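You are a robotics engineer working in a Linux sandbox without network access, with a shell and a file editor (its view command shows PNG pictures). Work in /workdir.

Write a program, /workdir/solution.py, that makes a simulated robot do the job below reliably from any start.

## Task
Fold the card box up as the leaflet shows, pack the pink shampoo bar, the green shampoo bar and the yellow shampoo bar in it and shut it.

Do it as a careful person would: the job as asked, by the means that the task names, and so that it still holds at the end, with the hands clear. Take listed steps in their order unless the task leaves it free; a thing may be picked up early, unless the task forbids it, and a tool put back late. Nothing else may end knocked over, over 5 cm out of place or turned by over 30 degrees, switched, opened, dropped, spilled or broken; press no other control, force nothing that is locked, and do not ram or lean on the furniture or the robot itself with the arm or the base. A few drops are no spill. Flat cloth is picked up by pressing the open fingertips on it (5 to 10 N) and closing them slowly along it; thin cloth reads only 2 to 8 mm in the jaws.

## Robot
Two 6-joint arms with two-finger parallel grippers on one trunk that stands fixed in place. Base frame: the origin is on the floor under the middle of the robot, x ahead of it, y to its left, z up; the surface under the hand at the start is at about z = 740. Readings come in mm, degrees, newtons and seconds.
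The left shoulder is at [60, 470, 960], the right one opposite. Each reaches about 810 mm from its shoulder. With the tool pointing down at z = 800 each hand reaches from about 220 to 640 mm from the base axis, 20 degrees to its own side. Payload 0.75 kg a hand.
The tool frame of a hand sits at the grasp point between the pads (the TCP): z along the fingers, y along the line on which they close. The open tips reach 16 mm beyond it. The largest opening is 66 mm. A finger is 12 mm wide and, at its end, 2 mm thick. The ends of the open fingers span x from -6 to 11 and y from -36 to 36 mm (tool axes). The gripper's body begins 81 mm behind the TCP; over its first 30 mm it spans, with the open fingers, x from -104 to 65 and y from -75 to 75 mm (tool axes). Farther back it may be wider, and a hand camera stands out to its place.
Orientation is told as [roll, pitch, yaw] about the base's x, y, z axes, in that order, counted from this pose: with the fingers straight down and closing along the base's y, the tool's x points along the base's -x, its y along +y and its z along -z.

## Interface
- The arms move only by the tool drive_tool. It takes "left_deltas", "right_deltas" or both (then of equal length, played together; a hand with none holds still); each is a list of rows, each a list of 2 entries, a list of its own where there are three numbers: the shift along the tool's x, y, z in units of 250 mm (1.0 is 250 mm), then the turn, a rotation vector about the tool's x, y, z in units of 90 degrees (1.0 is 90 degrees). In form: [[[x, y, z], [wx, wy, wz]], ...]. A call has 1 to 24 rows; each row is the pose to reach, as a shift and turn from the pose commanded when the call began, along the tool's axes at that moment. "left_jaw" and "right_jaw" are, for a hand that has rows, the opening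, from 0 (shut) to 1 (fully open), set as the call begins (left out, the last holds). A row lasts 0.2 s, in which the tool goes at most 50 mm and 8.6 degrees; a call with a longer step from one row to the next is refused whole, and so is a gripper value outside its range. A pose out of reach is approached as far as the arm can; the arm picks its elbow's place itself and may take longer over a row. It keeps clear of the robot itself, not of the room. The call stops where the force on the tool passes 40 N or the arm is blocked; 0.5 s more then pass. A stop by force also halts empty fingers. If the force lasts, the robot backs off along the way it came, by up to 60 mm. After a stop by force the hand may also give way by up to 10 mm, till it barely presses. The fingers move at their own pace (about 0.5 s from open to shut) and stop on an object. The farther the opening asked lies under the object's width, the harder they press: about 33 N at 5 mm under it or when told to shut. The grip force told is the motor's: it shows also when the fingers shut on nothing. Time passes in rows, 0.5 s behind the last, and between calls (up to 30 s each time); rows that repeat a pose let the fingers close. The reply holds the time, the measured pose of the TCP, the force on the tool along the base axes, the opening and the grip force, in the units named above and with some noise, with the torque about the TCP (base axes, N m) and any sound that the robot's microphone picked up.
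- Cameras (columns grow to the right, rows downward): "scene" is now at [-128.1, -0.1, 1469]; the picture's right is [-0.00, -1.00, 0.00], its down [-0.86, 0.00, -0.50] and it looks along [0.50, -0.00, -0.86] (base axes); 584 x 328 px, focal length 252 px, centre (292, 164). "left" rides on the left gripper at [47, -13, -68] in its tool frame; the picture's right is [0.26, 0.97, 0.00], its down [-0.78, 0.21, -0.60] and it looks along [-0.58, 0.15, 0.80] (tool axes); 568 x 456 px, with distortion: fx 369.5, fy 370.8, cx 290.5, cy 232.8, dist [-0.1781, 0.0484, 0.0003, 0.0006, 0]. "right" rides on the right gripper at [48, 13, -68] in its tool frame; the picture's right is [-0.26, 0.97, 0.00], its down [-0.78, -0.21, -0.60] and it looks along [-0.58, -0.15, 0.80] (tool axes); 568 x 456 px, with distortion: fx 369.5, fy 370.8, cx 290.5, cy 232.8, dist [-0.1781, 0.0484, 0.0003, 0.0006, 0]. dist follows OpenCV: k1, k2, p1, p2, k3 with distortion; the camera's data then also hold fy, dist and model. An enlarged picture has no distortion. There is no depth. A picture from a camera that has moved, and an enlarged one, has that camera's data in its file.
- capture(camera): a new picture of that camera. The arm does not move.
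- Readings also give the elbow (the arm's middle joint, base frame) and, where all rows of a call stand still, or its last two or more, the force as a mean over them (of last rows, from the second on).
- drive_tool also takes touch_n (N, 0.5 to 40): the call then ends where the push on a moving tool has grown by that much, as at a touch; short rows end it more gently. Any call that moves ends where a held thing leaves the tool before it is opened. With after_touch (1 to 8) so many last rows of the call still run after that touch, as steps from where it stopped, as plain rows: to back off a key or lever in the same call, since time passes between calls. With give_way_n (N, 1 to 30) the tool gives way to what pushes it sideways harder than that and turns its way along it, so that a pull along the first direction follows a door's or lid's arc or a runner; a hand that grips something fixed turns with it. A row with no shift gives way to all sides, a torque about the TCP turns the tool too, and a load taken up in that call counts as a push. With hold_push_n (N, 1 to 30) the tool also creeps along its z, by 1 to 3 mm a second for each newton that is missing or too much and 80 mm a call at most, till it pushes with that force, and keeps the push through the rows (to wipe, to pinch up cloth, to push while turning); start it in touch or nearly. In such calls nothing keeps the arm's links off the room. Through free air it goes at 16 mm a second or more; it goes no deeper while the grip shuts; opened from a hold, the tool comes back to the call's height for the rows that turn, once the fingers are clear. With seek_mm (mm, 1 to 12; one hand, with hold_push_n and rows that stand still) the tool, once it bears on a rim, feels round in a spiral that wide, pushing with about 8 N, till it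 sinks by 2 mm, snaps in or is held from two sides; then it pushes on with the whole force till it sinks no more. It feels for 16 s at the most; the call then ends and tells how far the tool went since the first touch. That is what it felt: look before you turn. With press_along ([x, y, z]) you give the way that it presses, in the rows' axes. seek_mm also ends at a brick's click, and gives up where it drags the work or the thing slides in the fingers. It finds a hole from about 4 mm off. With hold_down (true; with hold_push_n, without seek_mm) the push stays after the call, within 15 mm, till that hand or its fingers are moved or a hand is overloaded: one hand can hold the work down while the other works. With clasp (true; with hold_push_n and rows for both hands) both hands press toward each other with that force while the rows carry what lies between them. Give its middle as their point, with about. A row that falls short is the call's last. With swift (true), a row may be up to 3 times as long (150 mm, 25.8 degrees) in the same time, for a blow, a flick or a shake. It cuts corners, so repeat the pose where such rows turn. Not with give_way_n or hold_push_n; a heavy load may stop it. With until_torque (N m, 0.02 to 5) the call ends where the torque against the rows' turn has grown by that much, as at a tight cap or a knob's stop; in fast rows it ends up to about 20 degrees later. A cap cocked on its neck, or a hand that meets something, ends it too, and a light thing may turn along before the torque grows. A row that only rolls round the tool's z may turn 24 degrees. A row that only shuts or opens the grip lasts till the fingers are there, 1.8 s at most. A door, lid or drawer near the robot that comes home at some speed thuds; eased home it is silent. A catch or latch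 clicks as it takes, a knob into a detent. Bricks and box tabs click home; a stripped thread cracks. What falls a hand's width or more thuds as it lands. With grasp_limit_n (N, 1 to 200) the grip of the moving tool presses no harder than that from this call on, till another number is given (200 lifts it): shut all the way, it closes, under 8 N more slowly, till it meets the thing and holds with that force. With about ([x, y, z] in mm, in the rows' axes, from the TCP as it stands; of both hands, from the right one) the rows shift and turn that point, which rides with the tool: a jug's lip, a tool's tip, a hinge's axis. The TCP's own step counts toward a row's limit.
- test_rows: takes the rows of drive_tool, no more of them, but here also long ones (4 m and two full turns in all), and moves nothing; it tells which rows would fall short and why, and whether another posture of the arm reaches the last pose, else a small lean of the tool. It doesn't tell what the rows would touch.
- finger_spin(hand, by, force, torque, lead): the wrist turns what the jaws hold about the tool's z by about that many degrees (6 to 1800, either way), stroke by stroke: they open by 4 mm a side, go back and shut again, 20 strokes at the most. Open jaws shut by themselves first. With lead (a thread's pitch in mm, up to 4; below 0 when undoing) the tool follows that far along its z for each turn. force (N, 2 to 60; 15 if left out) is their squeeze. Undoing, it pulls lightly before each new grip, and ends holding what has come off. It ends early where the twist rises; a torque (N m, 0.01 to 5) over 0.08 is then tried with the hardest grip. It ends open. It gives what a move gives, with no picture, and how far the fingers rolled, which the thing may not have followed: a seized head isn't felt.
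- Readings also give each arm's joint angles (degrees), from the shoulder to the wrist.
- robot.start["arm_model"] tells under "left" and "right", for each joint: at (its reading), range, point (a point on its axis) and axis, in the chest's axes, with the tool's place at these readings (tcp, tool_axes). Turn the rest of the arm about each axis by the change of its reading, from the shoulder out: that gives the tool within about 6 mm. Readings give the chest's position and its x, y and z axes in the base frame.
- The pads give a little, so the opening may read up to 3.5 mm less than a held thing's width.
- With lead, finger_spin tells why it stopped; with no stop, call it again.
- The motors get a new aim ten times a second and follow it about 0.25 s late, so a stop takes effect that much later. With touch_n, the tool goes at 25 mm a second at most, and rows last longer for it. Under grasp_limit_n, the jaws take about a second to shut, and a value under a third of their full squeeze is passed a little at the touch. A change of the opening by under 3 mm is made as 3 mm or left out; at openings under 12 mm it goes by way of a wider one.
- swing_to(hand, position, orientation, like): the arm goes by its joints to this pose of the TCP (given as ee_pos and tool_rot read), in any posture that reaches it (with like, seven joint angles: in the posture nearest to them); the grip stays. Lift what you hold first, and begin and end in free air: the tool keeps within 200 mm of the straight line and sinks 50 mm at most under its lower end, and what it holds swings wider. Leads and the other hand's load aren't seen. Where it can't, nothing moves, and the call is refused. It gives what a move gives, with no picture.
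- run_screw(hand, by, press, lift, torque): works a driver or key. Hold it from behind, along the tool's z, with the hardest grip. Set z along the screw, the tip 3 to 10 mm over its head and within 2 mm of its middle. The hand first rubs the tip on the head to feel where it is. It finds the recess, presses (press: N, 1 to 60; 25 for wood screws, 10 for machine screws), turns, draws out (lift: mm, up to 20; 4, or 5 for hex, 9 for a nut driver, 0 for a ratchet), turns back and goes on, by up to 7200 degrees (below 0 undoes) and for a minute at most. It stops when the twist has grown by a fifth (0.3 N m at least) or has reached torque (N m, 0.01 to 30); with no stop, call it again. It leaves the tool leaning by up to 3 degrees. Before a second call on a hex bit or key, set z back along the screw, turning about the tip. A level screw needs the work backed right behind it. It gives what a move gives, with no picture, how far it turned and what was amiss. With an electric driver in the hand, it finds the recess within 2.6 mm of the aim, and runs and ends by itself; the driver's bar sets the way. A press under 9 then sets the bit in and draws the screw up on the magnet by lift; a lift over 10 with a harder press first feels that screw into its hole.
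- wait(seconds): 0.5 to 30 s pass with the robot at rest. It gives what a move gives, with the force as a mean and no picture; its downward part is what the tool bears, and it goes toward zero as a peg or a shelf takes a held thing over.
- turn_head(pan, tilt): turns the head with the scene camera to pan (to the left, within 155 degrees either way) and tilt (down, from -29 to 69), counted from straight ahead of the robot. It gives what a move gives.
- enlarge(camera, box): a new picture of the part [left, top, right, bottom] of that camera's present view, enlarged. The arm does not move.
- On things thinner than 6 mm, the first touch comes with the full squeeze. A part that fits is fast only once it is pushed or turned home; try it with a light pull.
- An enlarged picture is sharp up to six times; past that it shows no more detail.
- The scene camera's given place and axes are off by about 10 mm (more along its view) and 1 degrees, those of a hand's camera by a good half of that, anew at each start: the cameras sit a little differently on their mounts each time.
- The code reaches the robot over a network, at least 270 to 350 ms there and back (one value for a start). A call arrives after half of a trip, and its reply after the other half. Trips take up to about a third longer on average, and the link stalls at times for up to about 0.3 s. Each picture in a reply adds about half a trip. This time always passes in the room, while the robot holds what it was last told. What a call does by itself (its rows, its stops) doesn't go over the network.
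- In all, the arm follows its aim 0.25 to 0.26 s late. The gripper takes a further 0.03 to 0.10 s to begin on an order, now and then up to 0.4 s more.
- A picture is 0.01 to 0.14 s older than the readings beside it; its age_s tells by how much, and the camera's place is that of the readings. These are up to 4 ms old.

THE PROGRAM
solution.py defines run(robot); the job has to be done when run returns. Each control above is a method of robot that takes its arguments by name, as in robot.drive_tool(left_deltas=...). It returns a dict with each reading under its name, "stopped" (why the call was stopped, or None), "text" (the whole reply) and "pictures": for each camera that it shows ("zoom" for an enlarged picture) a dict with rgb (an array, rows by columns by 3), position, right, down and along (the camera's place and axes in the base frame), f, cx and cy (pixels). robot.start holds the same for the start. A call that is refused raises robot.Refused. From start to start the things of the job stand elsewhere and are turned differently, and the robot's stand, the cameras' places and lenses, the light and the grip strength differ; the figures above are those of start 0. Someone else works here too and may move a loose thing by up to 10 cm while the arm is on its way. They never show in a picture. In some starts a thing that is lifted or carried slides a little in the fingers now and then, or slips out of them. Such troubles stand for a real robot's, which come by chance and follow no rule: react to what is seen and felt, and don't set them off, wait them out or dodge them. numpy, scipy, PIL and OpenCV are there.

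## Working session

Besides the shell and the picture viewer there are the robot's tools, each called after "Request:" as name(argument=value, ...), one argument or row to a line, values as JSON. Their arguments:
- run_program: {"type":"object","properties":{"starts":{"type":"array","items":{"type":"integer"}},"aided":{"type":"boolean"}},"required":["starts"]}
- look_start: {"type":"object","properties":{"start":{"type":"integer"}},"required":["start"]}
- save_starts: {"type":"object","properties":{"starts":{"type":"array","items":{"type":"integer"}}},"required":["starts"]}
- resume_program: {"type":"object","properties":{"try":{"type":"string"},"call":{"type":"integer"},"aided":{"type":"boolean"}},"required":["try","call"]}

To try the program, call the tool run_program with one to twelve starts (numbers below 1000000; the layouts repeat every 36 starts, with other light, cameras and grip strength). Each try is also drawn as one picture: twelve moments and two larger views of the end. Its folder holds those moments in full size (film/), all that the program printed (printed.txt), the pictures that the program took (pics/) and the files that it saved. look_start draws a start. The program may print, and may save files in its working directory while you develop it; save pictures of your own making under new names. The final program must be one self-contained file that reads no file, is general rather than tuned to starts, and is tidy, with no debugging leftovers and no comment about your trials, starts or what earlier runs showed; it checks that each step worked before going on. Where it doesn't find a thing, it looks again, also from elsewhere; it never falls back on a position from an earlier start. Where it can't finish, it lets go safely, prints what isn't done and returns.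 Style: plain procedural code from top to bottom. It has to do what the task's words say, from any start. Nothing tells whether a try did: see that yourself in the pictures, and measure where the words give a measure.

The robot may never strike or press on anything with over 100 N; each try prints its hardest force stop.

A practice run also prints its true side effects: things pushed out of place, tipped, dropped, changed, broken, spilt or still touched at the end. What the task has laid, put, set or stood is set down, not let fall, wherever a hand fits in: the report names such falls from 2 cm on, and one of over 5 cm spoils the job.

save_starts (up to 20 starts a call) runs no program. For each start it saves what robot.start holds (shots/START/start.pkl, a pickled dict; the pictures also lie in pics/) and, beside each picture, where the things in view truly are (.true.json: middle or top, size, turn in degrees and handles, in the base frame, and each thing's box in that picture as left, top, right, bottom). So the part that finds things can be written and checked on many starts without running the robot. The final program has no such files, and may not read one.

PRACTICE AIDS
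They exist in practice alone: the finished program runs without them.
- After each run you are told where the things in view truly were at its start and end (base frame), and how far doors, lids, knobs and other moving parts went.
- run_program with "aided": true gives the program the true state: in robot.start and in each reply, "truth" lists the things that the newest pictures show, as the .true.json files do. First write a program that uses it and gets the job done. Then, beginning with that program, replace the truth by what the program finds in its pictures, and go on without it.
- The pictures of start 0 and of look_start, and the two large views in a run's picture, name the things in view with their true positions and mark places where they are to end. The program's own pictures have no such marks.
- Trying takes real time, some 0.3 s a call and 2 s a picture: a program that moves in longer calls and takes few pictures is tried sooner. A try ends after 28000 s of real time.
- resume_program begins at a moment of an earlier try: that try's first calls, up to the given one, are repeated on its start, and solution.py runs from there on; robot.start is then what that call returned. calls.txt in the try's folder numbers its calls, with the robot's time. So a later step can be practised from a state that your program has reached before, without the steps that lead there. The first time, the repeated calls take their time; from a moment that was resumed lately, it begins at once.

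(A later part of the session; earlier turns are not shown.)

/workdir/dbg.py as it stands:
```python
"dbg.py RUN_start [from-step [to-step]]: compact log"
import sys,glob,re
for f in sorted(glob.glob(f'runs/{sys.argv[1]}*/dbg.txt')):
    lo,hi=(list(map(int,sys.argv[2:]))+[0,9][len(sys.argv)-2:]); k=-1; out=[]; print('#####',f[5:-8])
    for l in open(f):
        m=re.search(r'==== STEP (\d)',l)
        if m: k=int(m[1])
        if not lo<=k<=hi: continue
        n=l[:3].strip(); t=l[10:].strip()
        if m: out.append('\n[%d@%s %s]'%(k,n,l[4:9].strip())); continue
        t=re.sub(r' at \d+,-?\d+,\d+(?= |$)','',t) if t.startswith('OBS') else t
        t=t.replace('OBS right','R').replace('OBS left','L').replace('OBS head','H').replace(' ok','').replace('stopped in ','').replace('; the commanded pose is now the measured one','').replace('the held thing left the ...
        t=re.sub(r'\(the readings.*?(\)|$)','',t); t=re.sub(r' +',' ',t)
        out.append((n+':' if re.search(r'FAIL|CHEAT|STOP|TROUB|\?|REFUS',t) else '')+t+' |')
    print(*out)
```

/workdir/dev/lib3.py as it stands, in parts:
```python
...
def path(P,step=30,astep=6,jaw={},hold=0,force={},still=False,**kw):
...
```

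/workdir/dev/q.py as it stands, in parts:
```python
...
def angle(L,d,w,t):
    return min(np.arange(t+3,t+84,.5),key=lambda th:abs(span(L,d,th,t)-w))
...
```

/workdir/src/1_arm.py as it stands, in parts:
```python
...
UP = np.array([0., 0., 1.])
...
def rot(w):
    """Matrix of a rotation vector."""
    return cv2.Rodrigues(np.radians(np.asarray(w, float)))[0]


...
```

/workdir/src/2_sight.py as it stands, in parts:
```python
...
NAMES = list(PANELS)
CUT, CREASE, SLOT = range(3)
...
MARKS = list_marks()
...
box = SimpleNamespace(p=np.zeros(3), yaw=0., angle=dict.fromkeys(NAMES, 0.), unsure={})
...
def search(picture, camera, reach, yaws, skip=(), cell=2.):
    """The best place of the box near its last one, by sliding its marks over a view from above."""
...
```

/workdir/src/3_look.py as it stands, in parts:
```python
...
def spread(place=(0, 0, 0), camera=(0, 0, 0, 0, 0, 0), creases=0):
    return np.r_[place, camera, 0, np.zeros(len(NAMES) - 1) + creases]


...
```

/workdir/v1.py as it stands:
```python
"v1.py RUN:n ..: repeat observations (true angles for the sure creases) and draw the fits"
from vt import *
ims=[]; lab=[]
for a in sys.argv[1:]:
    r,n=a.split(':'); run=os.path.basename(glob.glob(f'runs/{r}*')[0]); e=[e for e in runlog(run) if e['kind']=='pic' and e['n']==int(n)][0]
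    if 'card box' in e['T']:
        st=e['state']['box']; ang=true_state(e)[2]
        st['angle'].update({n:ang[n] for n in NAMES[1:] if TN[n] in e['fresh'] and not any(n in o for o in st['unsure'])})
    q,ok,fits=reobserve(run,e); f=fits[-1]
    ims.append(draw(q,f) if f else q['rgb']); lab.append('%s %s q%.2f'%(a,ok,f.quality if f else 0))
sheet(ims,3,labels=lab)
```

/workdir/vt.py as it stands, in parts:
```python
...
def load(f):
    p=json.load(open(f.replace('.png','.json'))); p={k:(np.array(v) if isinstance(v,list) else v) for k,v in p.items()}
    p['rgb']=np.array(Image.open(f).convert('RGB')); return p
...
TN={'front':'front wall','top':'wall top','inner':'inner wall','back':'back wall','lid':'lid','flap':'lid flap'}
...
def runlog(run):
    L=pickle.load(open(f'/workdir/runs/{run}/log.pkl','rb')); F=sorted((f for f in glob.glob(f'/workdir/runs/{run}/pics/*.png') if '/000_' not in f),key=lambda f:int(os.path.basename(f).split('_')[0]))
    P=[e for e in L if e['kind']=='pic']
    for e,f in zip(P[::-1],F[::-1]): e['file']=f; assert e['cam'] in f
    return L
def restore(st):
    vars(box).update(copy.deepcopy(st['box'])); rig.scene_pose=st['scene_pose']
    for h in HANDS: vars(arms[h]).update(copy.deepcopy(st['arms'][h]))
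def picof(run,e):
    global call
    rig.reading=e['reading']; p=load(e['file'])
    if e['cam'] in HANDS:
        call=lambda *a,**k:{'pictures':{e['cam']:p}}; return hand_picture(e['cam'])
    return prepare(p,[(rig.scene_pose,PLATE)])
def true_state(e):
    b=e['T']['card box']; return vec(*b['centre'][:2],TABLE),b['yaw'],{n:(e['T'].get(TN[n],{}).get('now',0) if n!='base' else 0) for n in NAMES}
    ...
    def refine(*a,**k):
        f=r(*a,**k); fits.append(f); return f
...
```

```bash
cd /workdir; export OMP_NUM_THREADS=1 OPENBLAS_NUM_THREADS=1; cat > t15.py <<'E'
"bias of standing panels; wide prior"
import vt
from vt import *
for a in sys.argv[1:]:
    if '=' in a: exec(a,vt.__dict__)
SN={'front':'F','top':'T','inner':'I','back':'B','lid':'L','flap':'P'}
for s in (1,-1): SN.update({(k,s):v+'+-'[s<0] for k,v in (('side','s'),('wing','w'),('front ear','f'),('back ear','b'))})
S={}
for run in sorted(os.path.basename(r) for r in glob.glob(f'runs/{sys.argv[1]}*')):
    L=runlog(run)
    for e in [e for e in L if e['kind']=='pic' and 'observe' in e][::3]:
        p,yaw,ang=true_state(e); fresh={n for n in NAMES[1:] if TN[n] in e['fresh']}
        restore(e['state']); q=picof(run,e); cam,cs,reach=e['observe']
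        a={n:(ang[n] if n in fresh else box.angle[n]) for n in NAMES}
        loose=np.array([abs(a[n])>5 for n in NAMES[1:]])
        p,yaw=search(q,cam,20,box.yaw+np.arange(-8,8.1,2),[n for o in box.unsure for n in o])
        f=refine(q,cam,p,yaw,a,spread((8,8,3),cs,5*loose),(),(4,3,3))
        if not f or f.quality<.4: continue
        for k,n in enumerate(NAMES):
            if n in fresh and ang[n]>75 and f.doubt[9+k]<1.3: S.setdefault((SN[n],e['cam']),[]).append(f.angle[n]-ang[n])
for k in sorted(S):
    if len(S[k])>2: print(*k,'n%d %.1f sd %.1f'%(len(S[k]),np.median(S[k]),np.std(S[k])),end=' | ')
E
time python3 t15.py 083; python3 v1.py 083_start0:264 083_start0:336 083_start15:189
```

```text
F left n7 0.4 sd 0.6 | F right n3 0.7 sd 0.2 | b+ left n5 0.1 sd 0.9 | b+ right n32 -1.6 sd 0.9 | b+ zoom n32 -0.8 sd 0.9 | b- left n6 -1.7 sd 0.4 | b- right n46 -1.5 sd 1.6 | b- zoom n33 -1.3 sd 1.0 | f+ left n3 -0.3 sd 0.3 | f+ right n14 0.4 sd 0.5 | f+ zoom n10 0.8 sd 0.7 | f- right n25 0.4 sd 1.8 | f- zoom n5 0.6 sd 0.2 | s+ left n9 -1.3 sd 0.6 | s+ right n63 -1.2 sd 1.5 | s+ zoom n21 -1.0 sd 0.6 | s- left n4 2.5 sd 1.7 | s- right n58 0.5 sd 1.6 | s- zoom n15 0.8 sd 0.3 | w+ right n10 -1.2 sd 1.8 | w+ zoom n13 -0.3 sd 1.0 | w- right n19 -0.2 sd 1.4 | w- zoom n14 0.4 sd 0.5 | 
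real	0m21.841s
user	0m20.981s
sys	0m0.768s
```

View /workdir/m.png

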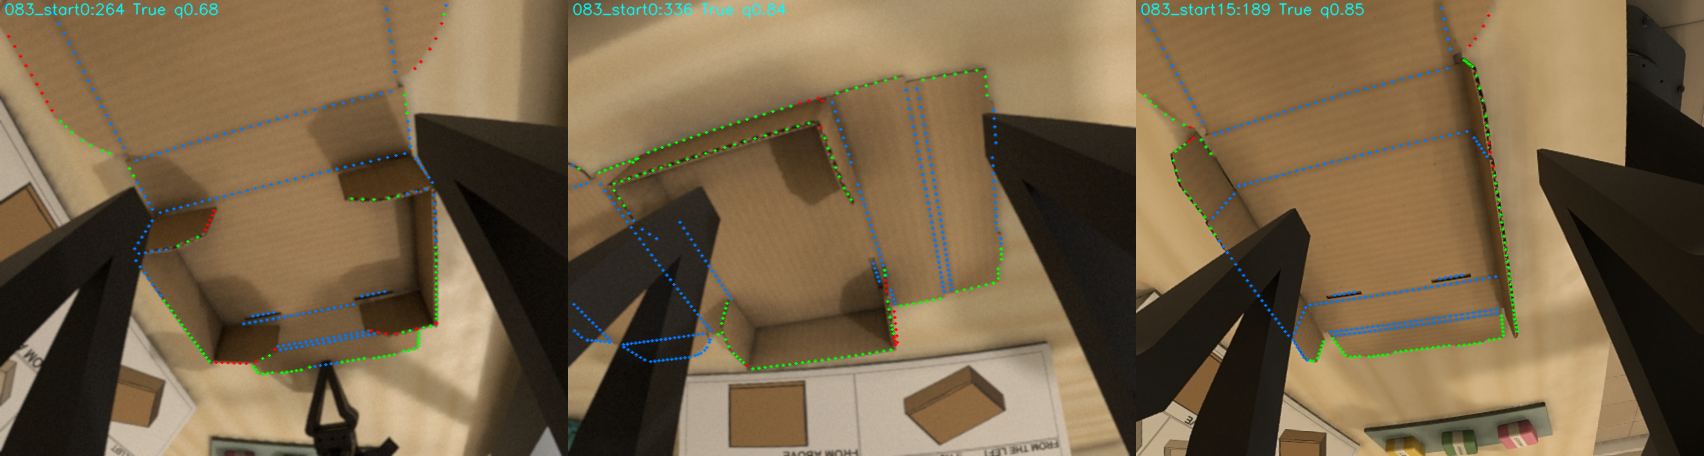

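```bash
cd /workdir; export OMP_NUM_THREADS=1 OPENBLAS_NUM_THREADS=1; python3 dbg.py 083_start22 5 6 | cut -c 1-2600; python3 dbg.py 083_start22 8 8; cat > t16.py <<'E'
from vt import *
L=pickle.load(open(glob.glob(f'runs/{sys.argv[1]}*')[0]+'/log.pkl','rb')); a,b=map(int,sys.argv[2:4])
for e in L:
    if e['kind']=='move' and a<=e['n']<=b: print(e['n'],e['who'],'q',e['q'].round(),'F',e['F'],'push',np.round(e['push']))
E
python3 t16.py 083_start22 486 494
```

```text
##### 083_start22

[5@382 839s] H -9 -1 0.2 | > carry 180 [ 380. -120. 740.] | R -5 1 0.4 | R -6 3 1.1 w- 2/4 | 419:R -5 4 0.8 w- 16/24? | 422:H -9 -1 0.0 w- 25/24? | 424:R -7 1 0.6 w- 25/24? | 426:R -8 1 0.3 F 102/89 w- -2/nan? b- 87/91 CHEATF | 428:R -7 -0 0.0 s- 85/89 w- 33/24? f- 85/90 b- 87/91 | 433:R -7 4 0.5 s+ 96/89 w- 33/24 b- 87/91 CHEATs+ CHEATw- | 446:R -6 6 0.5 w- 64/58? b- 87/91 | 448:H -9 -1 -0.2 w- 54/58? | 450:R -8 2 0.1 w- 24/58? | 452:R -8 1 0.2 F 102/89 w- 8/nan? b- 86/91 CHEATF | 454:R FAIL -8 1 0.2 w- 8/58? f- 85/90 b- 86/91 | 458:R FAIL -8 1 0.2 w- 8/58 b- 86/91 CHEATw- | 465:STOP row 2 (right hand): left | R -5 -0 0.8 w- 95/95 b- 86/91 | H -8 -1 0.4 | > carry 180 [ 380. -130. 740.] | R -6 -1 -0.0 | 493:STOP row 2 (right hand): force at 47 N  | 493:TROUBLE the right hand was stopped: row 2 (right hand): force at 47 N ['fold_lid_edges:1376', 'fold_up:1149', 'stroke:1093', 'feel_level:1079', 'go:269', 'drive:1778', 'drive:265'] | > let_go | 
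[5@500 1084s] H -8 -0 0.1 w+ -1/1 | > carry 180 [ 380. -130. 740.] | R -7 4 0.5 s- 95/89 | 523:R -7 5 0.6 w+ 22/23? s- 96/89 CHEATs- | H -9 -0 0.5 w+ 18/23 | 527:R -7 5 0.6 w+ 18/23 s- 96/89 CHEATs- | 540:R -7 5 0.8 w+ 63/57 s- 96/89 CHEATs- | 558:R -7 5 0.1 w+ 100/95 s- 96/89 w- 99/95 CHEATs- | R -9 -1 0.1 | R -7 1 0.4 P 3/1 | 588:R -6 1 0.4 P 15/23? w- 100/95 | 590:H -10 0 0.2 P 5/23? | 592:R -8 1 0.2 P -2/23? | 594:R -9 1 0.4 F 101/89 P 19/nan? b- 86/91 CHEATF | 596:R FAIL -9 1 0.4 P 19/23? f- 82/90 b- 86/91 CHEATf- | 600:R -7 2 0.4 P 19/23 w- 99/95 b- 80/91 CHEATb- | 612:R -6 1 0.4 P 38/48? w- 100/95 | 614:H -10 -0 0.3 P 42/48 CHEATP | R -7 1 0.4 w- 99/95 | 
[6@616 1318s] H -10 0 0.2 | > carry 180 [340. -60. 740.] | R -7 -1 0.6 P 43/48 | > pin_front | L -9 -0 0.8 P 43/48 | H -9 -1 0.5 B 34/34 L 4/2 P 46/50 w- 101/95 |
##### 083_start22

[8@729 1538s] 730:H -9 -1 0.7 B 29/34 L 8/2 b- 87/91 CHEATL | > pin_front | L -8 -0 1.1 | 746:STOP row 1 (right hand): force at 41 N  | 746:TROUBLE the right hand was stopped: row 1 (right hand): force at 41 N ['shut_lid:1677', 'go:269', 'drive:1778', 'drive:265'] | > let_go | 
[8@754 1588s] H -9 6 1.1 B 49/48 L 29/27 P 59/57 | > pin_front | 757:L -10 1 1.2 T 82/95 I 97/84 CHEATT CHEATI | H -9 2 0.8 B 89/87 L 93/nan P 85/nan | END F 89 T 95 I 84 B 87 L 95 P 84 s+ 90 w+ 94 f+ 90 b+ 91 s- 90 w- 94 f- 90 b- 89 |
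486 glance:851 q [ 18.  -9. 129.   0.  60. -72.] F [5.0, 2.4, 0.0] push [0. 0. 0.]
488 stroke:1092 q [ 33.   3. 138.   2.  42. -58.] F [0.6, -0.5, 2.3] push [0. 0. 0.]
489 feel_level:1072 q [ 33.  15. 139.   2.  28. -59.] F [1.6, -1.3, 2.6] push [0. 0. 0.]
490 feel_level:1073 q [ 33.  16. 139.   2.  26. -59.] F [-3.5, -1.1, 28.8] push [ -0.  -0. -19.]
491 feel_level:1075 q [ 37.  14. 144.  -8.  19. -46.] F [3.4, 2.6, 15.6] push [ -0.   0. -19.]
492 feel_level:1079 q [ 35.  15. 142.  -3.  21. -52.] F [-11.1, -4.0, 37.0] push [ -0.   0. -19.]
```

```bash
cd /workdir; export OMP_NUM_THREADS=1 OPENBLAS_NUM_THREADS=1; python3 mv.py 083_start22 731 783 B L P T box | cut -c 1-110;  python3 mv.py 083_start12 900 928 B L P T box | cut -c 1-110
```

```text
731 l glance:851       tip  123  -93 158.1 err   1  -1 -4.9 w 66.1 f  0 T 81 B 34 L nan P 50 box 9 1 -1 t0
733 l pin_front:1393   tip   -2  -68 110.5 err  -2  -3 -2.7 w  9.1 f  0 T 81 B 34 L nan P nan box 8 0 -1 t0
734 l pin_front:1396   tip   -2  -68  55.9 err  -2  -3 -2.3 w  9.1 f  0 T 81 B 34 L nan P nan box 8 0 -1 t0
735 l pin_front:1397   tip   -3  -67  52.0 err  -3  -2  0.8 w  7.7 f  0 T 81 B 34 L nan P nan box 8 0 -1 t0
736 l pin_front:1396   tip   -0  -62  59.2 err  -0   1  0.9 w  9.1 f  0 T 81 B 34 L nan P nan box 8 0 -1 t0
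737 l pin_front:1397   tip   -1  -62  51.3 err  -1   1 -0.0 w  7.7 f  0 T 85 B 34 L nan P nan box 8 -1 -1 t0
738 l pin_front:1396   tip    1  -66  56.9 err   1   1 -1.3 w  9.1 f  0 T 85 B 34 L nan P nan box 9 -5 -0 t0
739 l pin_front:1397   tip    1  -66  50.9 err   1   1 -0.3 w  7.7 f  0 T 88 B 34 L nan P nan box 9 -5 -0 t0
740 r shut_lid:1668    tip   -2  271 198.7 err  -2   1 -2.5 w 66.1 f  0 T 89 B 34 L nan P 50 box 9 -5 -0 t0
741 r shut_lid:1669    tip   -0  192  75.9 err  -0   2 -1.4 w 66.1 f  0 T 90 B nan L 5 P 57 box 9 -5 -0 t0
742 r shut_lid:1670    tip   -1  -11 136.8 err  -1  -4  1.2 w 65.8 f  0 T 91 B nan L 39 P 57 box 9 -5 -0 t0
743 r shut_lid:1672    tip    1   16 110.6 err   1  -2 -1.3 w  0.0 f 24 T 91 B 90 L 40 P 56 box 9 -5 -0 t0
744 r shut_lid:1673    tip   -1    2  88.1 err  -1   1  3.8 w  0.0 f 24 T 92 B 91 L 58 P 54 box 8 -6 -1 t0
745 l shut_lid:1675    tip   -4  -71  46.2 err  -4  -5 -4.0 w  3.8 f  0 T 95 B 91 L 52 P 82 box 4 -10 -0 t0
747 l let_go:1714      tip  -14  -75  51.6 err  -9  -5  4.3 w 21.7 f  0 T 95 B 82 L 54 P 87 box -3 -22 -3 t0
748 l let_go:1715      tip  -23  -95 143.9 err -17  -9 15.7 w 22.0 f  0 T 95 B 85 L 51 P 57 box -3 -22 -3 t0
750 l let_go:1717      tip   33 -533 274.9 err  -0  -0  0.9 w 66.1 f  0 T 95 B 86 L 50 P 57 box -3 -22 -3 t0
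751 r let_go:1714      tip  -10    2 100.2 err  -0  -0  1.2 w 14.0 f  0 T 95 B 87 L 48 P 57 box -3 -22 -3 t0
752 r let_go:1715      tip  -12   27 181.1 err  -2  -1  8.5 w 14.0 f  0 T 95 B 69 L 35 P 57 box -3 -23 -3 t0
754 r let_go:1717      tip   37  406 274.7 err   2  -2  0.7 w 66.1 f  0 T nan B 48 L 27 P 57 box -4 -23 -2 t0
756 l glance:851       tip  121  -93 159.1 err  -0  -1 -3.9 w 66.1 f  0 T 95 B 48 L 27 P 57 box 9 -6 -1 t0
758 l pin_front:1393   tip   -1  -64 111.7 err  -1   1 -1.5 w  9.4 f  0 T 95 B 48 L 27 P nan box 10 -1 -1 t0
759 l pin_front:1396   tip   -2  -65  56.2 err  -2  -1 -2.0 w  9.4 f  0 T 95 B 48 L nan P nan box 10 -1 -1 t0
760 l pin_front:1397   tip   -2  -66  51.7 err  -2  -1  0.5 w  8.0 f  0 T 95 B 48 L nan P nan box 10 0 -1 t0
761 r shut_lid:1668    tip    2  271 200.1 err   1   1 -1.2 w 66.1 f  0 T 95 B 48 L nan P 57 box 10 0 -1 t0
762 r shut_lid:1669    tip   -4  170 112.0 err  -4  -1 -0.9 w 66.1 f  0 T 95 B nan L 27 P 57 box 10 0 -1 t0
763 r shut_lid:1670    tip    2   -9 134.0 err   2  -1 -1.6 w 65.8 f  0 T 95 B nan L 47 P 56 box 10 0 -1 t0
764 r shut_lid:1672    tip    3   16 110.0 err   3  -2 -1.9 w  0.0 f 25 T 95 B 85 L 49 P 56 box 10 0 -1 t0
765 r shut_lid:1673    tip    1    3  86.4 err   1   2  2.1 w  0.0 f 26 T 95 B 91 L 60 P 53 box 9 -1 -1 t0
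766 l shut_lid:1675    tip   -6  -70  49.3 err  -6  -6 -0.9 w  6.6 f  0 T 95 B 91 L 56 P 88 box 5 -6 -0 t0
767 r shut_lid:1677    tip   -4   -3  81.7 err  -4  -0  3.6 w  0.0 f 26 T 94 B 91 L 64 P 104 box 5 -6 -0 t0
768 r shut_lid:1677    tip   -4   -5  70.5 err  -4  -0  0.3 w  0.0 f 26 T 94 B 90 L 74 P 110 box 5 -6 -0 t0
769 r shut_lid:1677    tip   -4   -5  64.8 err  -4   1  0.1 w  0.0 f 26 T 94 B 88 L 80 P 108 box 5 -5 -0 t0
770 l shut_lid:1680    tip   -7  -68  51.1 err  -6  -5 -0.5 w 10.5 f  0 T 94 B 88 L 81 P 113 box 5 -5 -0 t0
771 l shut_lid:1680    tip   -7  -68  52.5 err  -7  -6 -0.7 w 13.6 f  0 T 94 B 88 L 80 P 117 box 5 -5 -0 t0
772 l shut_lid:1680    tip   -7  -67  54.2 err  -7  -7 -0.9 w 17.8 f  0 T 94 B 87 L 80 P 122 box 5 -5 -0 t0
773 l shut_lid:1683    tip   -4  -70  48.2 err  -4  -2  0.2 w  0.0 f  4 T 95 B 88 L 86 P 92 box 8 -1 -0 t0
774 l unpin_front:1407 tip   -0 -148  93.3 err  -0   0 -1.7 w  0.0 f  3 T 95 B 87 L 87 P 91 box 9 -3 -0 t0
775 l shut_lid:1685    tip  -11 -140 203.0 err   3  -2 -6.0 w  0.0 f  4 T 95 B 87 L 87 P 91 box 9 -3 -0 t0
776 l shut_lid:1685    tip   53 -510 275.7 err  -1   0  1.7 w 66.1 f  0 T 95 B 87 L 87 P 91 box 9 -3 -0 t0
777 r shut_lid:1686    tip   -3   -9  46.2 err  -3  -0 -1.9 w  0.0 f 26 T 95 B 87 L 95 P 84 box 9 -3 -0 t0
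778 r shut_lid:1688    tip   -3  -10  55.9 err  -1  -1 -0.4 w  0.0 f 26 T 95 B 87 L 95 P 84 box 9 -3 -0 t0
779 r shut_lid:1688    tip   -4  -10  86.8 err  -0  -0  0.9 w  0.0 f 26 T 95 B 87 L 95 P 84 box 9 -3 -0 t0
780 r shut_lid:1688    tip   -5  -11 167.4 err  -1  -1  0.5 w  0.0 f 26 T 95 B 87 L 95 P 84 box 9 -3 -0 t0
781 r shut_lid:1689    tip   41  429 276.5 err  -1  -1  2.5 w 66.1 f  0 T nan B 87 L nan P nan box 9 -3 -0 t0
901 l glance:851       tip  122  -93 161.4 err   0  -1 -1.6 w 66.1 f  0 T 84 B 36 L nan P 50 box -4 -1 -0 t0
903 l pin_front:1393   tip   -0  -65 113.4 err  -0   0  0.2 w  9.6 f  0 T 84 B 36 L 1 P nan box -4 -1 -1 t0
904 l pin_front:1396   tip   -1  -66  56.8 err  -1  -1 -1.4 w  9.6 f  0 T 84 B 36 L nan P nan box -4 -1 -1 t0
905 l pin_front:1397   tip   -1  -65  52.2 err  -1  -0  1.0 w  7.5 f  0 T 84 B 36 L nan P nan box -4 -0 -1 t0
906 r shut_lid:1668    tip   -1  272 200.1 err  -1   1 -1.2 w 65.8 f  0 T 84 B 36 L nan P 50 box -4 -0 -1 t0
907 r shut_lid:1669    tip   -0  190  78.3 err  -0   1 -1.3 w 65.8 f  0 T 84 B nan L 4 P 58 box -4 -1 -1 t0
908 r shut_lid:1670    tip   -1   -9 135.9 err  -1  -2  0.3 w 65.5 f  0 T 84 B nan L 41 P 58 box -4 -1 -1 t0
909 r shut_lid:1672    tip    2   16 111.3 err   2  -3 -0.7 w  0.0 f 19 T 84 B 91 L 42 P 57 box -4 -1 -1 t0
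910 r shut_lid:1673    tip    0    3  86.1 err   0   2  1.8 w  0.0 f 18 T 84 B 91 L 62 P 53 box -4 -1 -1 t0
911 l shut_lid:1675    tip   -6  -67  50.7 err  -6  -3  0.5 w  7.5 f  0 T 85 B 91 L 60 P 95 box -9 -4 0 t0
912 r shut_lid:1677    tip   -6   -1  85.4 err  -5   2  7.3 w  0.0 f 19 T 89 B 91 L 62 P 94 box -9 -4 0 t0
913 r shut_lid:1677    tip   -5   -4  69.1 err  -5   1 -1.0 w  0.0 f 19 T 90 B 89 L 77 P 104 box -9 -4 0 t0
914 r shut_lid:1677    tip   -5   -3  61.6 err  -5   3 -3.0 w  0.0 f 19 T 90 B 86 L 85 P 99 box -9 -4 0 t0
915 l shut_lid:1680    tip   -6  -67  51.5 err  -6  -4 -0.1 w 10.1 f  0 T 90 B 86 L 85 P 102 box -9 -4 0 t0
916 l shut_lid:1680    tip   -6  -66  52.9 err  -6  -5 -0.3 w 12.8 f  0 T 90 B 86 L 84 P 110 box -9 -4 0 t0
917 l shut_lid:1680    tip   -6  -66  54.3 err  -6  -6 -0.9 w 16.2 f  0 T 90 B 86 L 84 P 119 box -9 -4 0 t0
918 l shut_lid:1683    tip   -2  -68  48.8 err  -2   0  0.7 w  0.0 f  9 T 90 B 87 L 86 P 91 box -9 -3 0 t0
919 l unpin_front:1407 tip    0 -148  94.0 err  -0   0 -1.0 w  0.0 f  9 T 90 B 87 L 86 P 91 box -8 -4 0 t0
920 l shut_lid:1685    tip   -9 -138 209.5 err   3  -1 -2.7 w  0.0 f 10 T 90 B 87 L 86 P 91 box -8 -4 0 t0
921 l shut_lid:1685    tip   41 -533 275.1 err   0   1  1.1 w 65.8 f  0 T 90 B 87 L 87 P 91 box -8 -4 0 t0
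922 r shut_lid:1686    tip   -2   -8  46.2 err  -2   0 -1.9 w  0.0 f 19 T 90 B 88 L 95 P 85 box -8 -4 0 t0
923 r shut_lid:1688    tip   -3   -9  56.3 err  -1  -1  0.1 w  0.0 f 19 T 90 B 87 L 95 P 84 box -8 -4 0 t0
924 r shut_lid:1688    tip   -3  -10  86.7 err  -0  -1  0.4 w  0.0 f 19 T 90 B 87 L 95 P 84 box -8 -4 0 t0
925 r shut_lid:1688    tip   -4  -11 167.0 err  -0  -0  0.2 w  0.0 f 19 T 90 B 87 L 95 P 84 box -8 -4 0 t0
926 r shut_lid:1689    tip   33  406 274.3 err   1  -0  0.3 w 65.8 f  0 T nan B 87 L nan P nan box -8 -4 0 t0
```

```bash
cd /workdir; ls *.png | head -30
```

```text
(no output)
```

```bash
cd /workdir; export OMP_NUM_THREADS=1 OPENBLAS_NUM_THREADS=1; mkdir -p bak; cp -r src bak/src_083; cat > t17.py <<'E'
"pose error of head views once the front is rolled, with/without rounded marks of the wall top"
import vt
from vt import *
vm=vt.visible_marks
def vm2(picture,eye,angle,chosen):
    return vm(picture,eye,angle,chosen&~(np.isin(MARKS.panel,[2,3])&(MARKS.kind==CREASE)))
for run in sorted(os.path.basename(r) for r in glob.glob(f'runs/{sys.argv[1]}*')):
    L=runlog(run); R={}
    for e in [e for e in L if e['kind']=='pic' and 'observe' in e and e['state']['box']['angle']['inner']>80]:
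        p0,yaw0,ang=true_state(e); fresh={n for n in NAMES[1:] if TN[n] in e['fresh']}
        restore(e['state']); q=picof(run,e); cam,cs,reach=e['observe']
        a={n:(ang[n] if n in fresh and n not in('top','inner') else box.angle[n]) for n in NAMES}; box.angle=a
        loose=np.array([abs(a[n])>5 for n in NAMES[1:]])
        for k,f in enumerate((vm,vm2)):
            vt.visible_marks=f
            p,yaw=search(q,cam,20,box.yaw+np.arange(-8,8.1,2))
            f=refine(q,cam,p,yaw,a,spread((8,8,3),cs,2*loose))
            if f and f.quality>.4: R.setdefault((e['cam'],k),[]).append([*((f.p-p0)@rot(UP*yaw0))[:2],f.quality])
    for k in sorted(R): r=np.array(R[k]); print(run,k,len(r),np.median(r,0).round(2),'max dev',np.abs(r-np.median(r,0)).max(0)[:2])
E
python3 t17.py 083
```

```text
083_start0 ('left', 0) 5 [8.9 0.1 0.9] max dev [3.8 0.6]
083_start0 ('left', 1) 5 [8.8 0.  0.8] max dev [3.  0.7]
083_start0 ('right', 0) 26 [ 6.5 -0.   0.7] max dev [2.1 2.7]
083_start0 ('right', 1) 26 [6.6 0.6 0.7] max dev [2.3 3.5]
083_start0 ('zoom', 0) 17 [ 6.  -0.4  0.8] max dev [1.5 1.9]
083_start0 ('zoom', 1) 17 [ 6.1 -0.9  0.8] max dev [1.3 2.1]
083_start12 ('left', 0) 14 [5.  1.5 0.8] max dev [1.7 0.6]
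083_start12 ('left', 1) 14 [4.7 1.3 0.8] max dev [2.3 0.7]
083_start12 ('right', 0) 26 [ 5.8 -0.7  0.6] max dev [2.2 3.3]
083_start12 ('right', 1) 26 [6.  2.4 0.7] max dev [3.2 2.9]
083_start12 ('zoom', 0) 29 [4.5 1.8 0.8] max dev [1.1 1.1]
083_start12 ('zoom', 1) 29 [4.5 1.8 0.8] max dev [0.8 1. ]
083_start22 ('left', 0) 6 [-5.2 -1.9  0.8] max dev [3.7 2.3]
083_start22 ('left', 1) 6 [-5.1 -2.1  0.8] max dev [4.  2.3]
083_start22 ('right', 0) 29 [-6.9  1.1  0.7] max dev [3.2 4.1]
083_start22 ('right', 1) 29 [-7.3  1.6  0.8] max dev [2.8 3.9]
083_start22 ('zoom', 0) 19 [-8.9 -0.7  0.8] max dev [1.3 0.9]
083_start22 ('zoom', 1) 19 [-8.8 -0.7  0.8] max dev [0.9 1.1]
```

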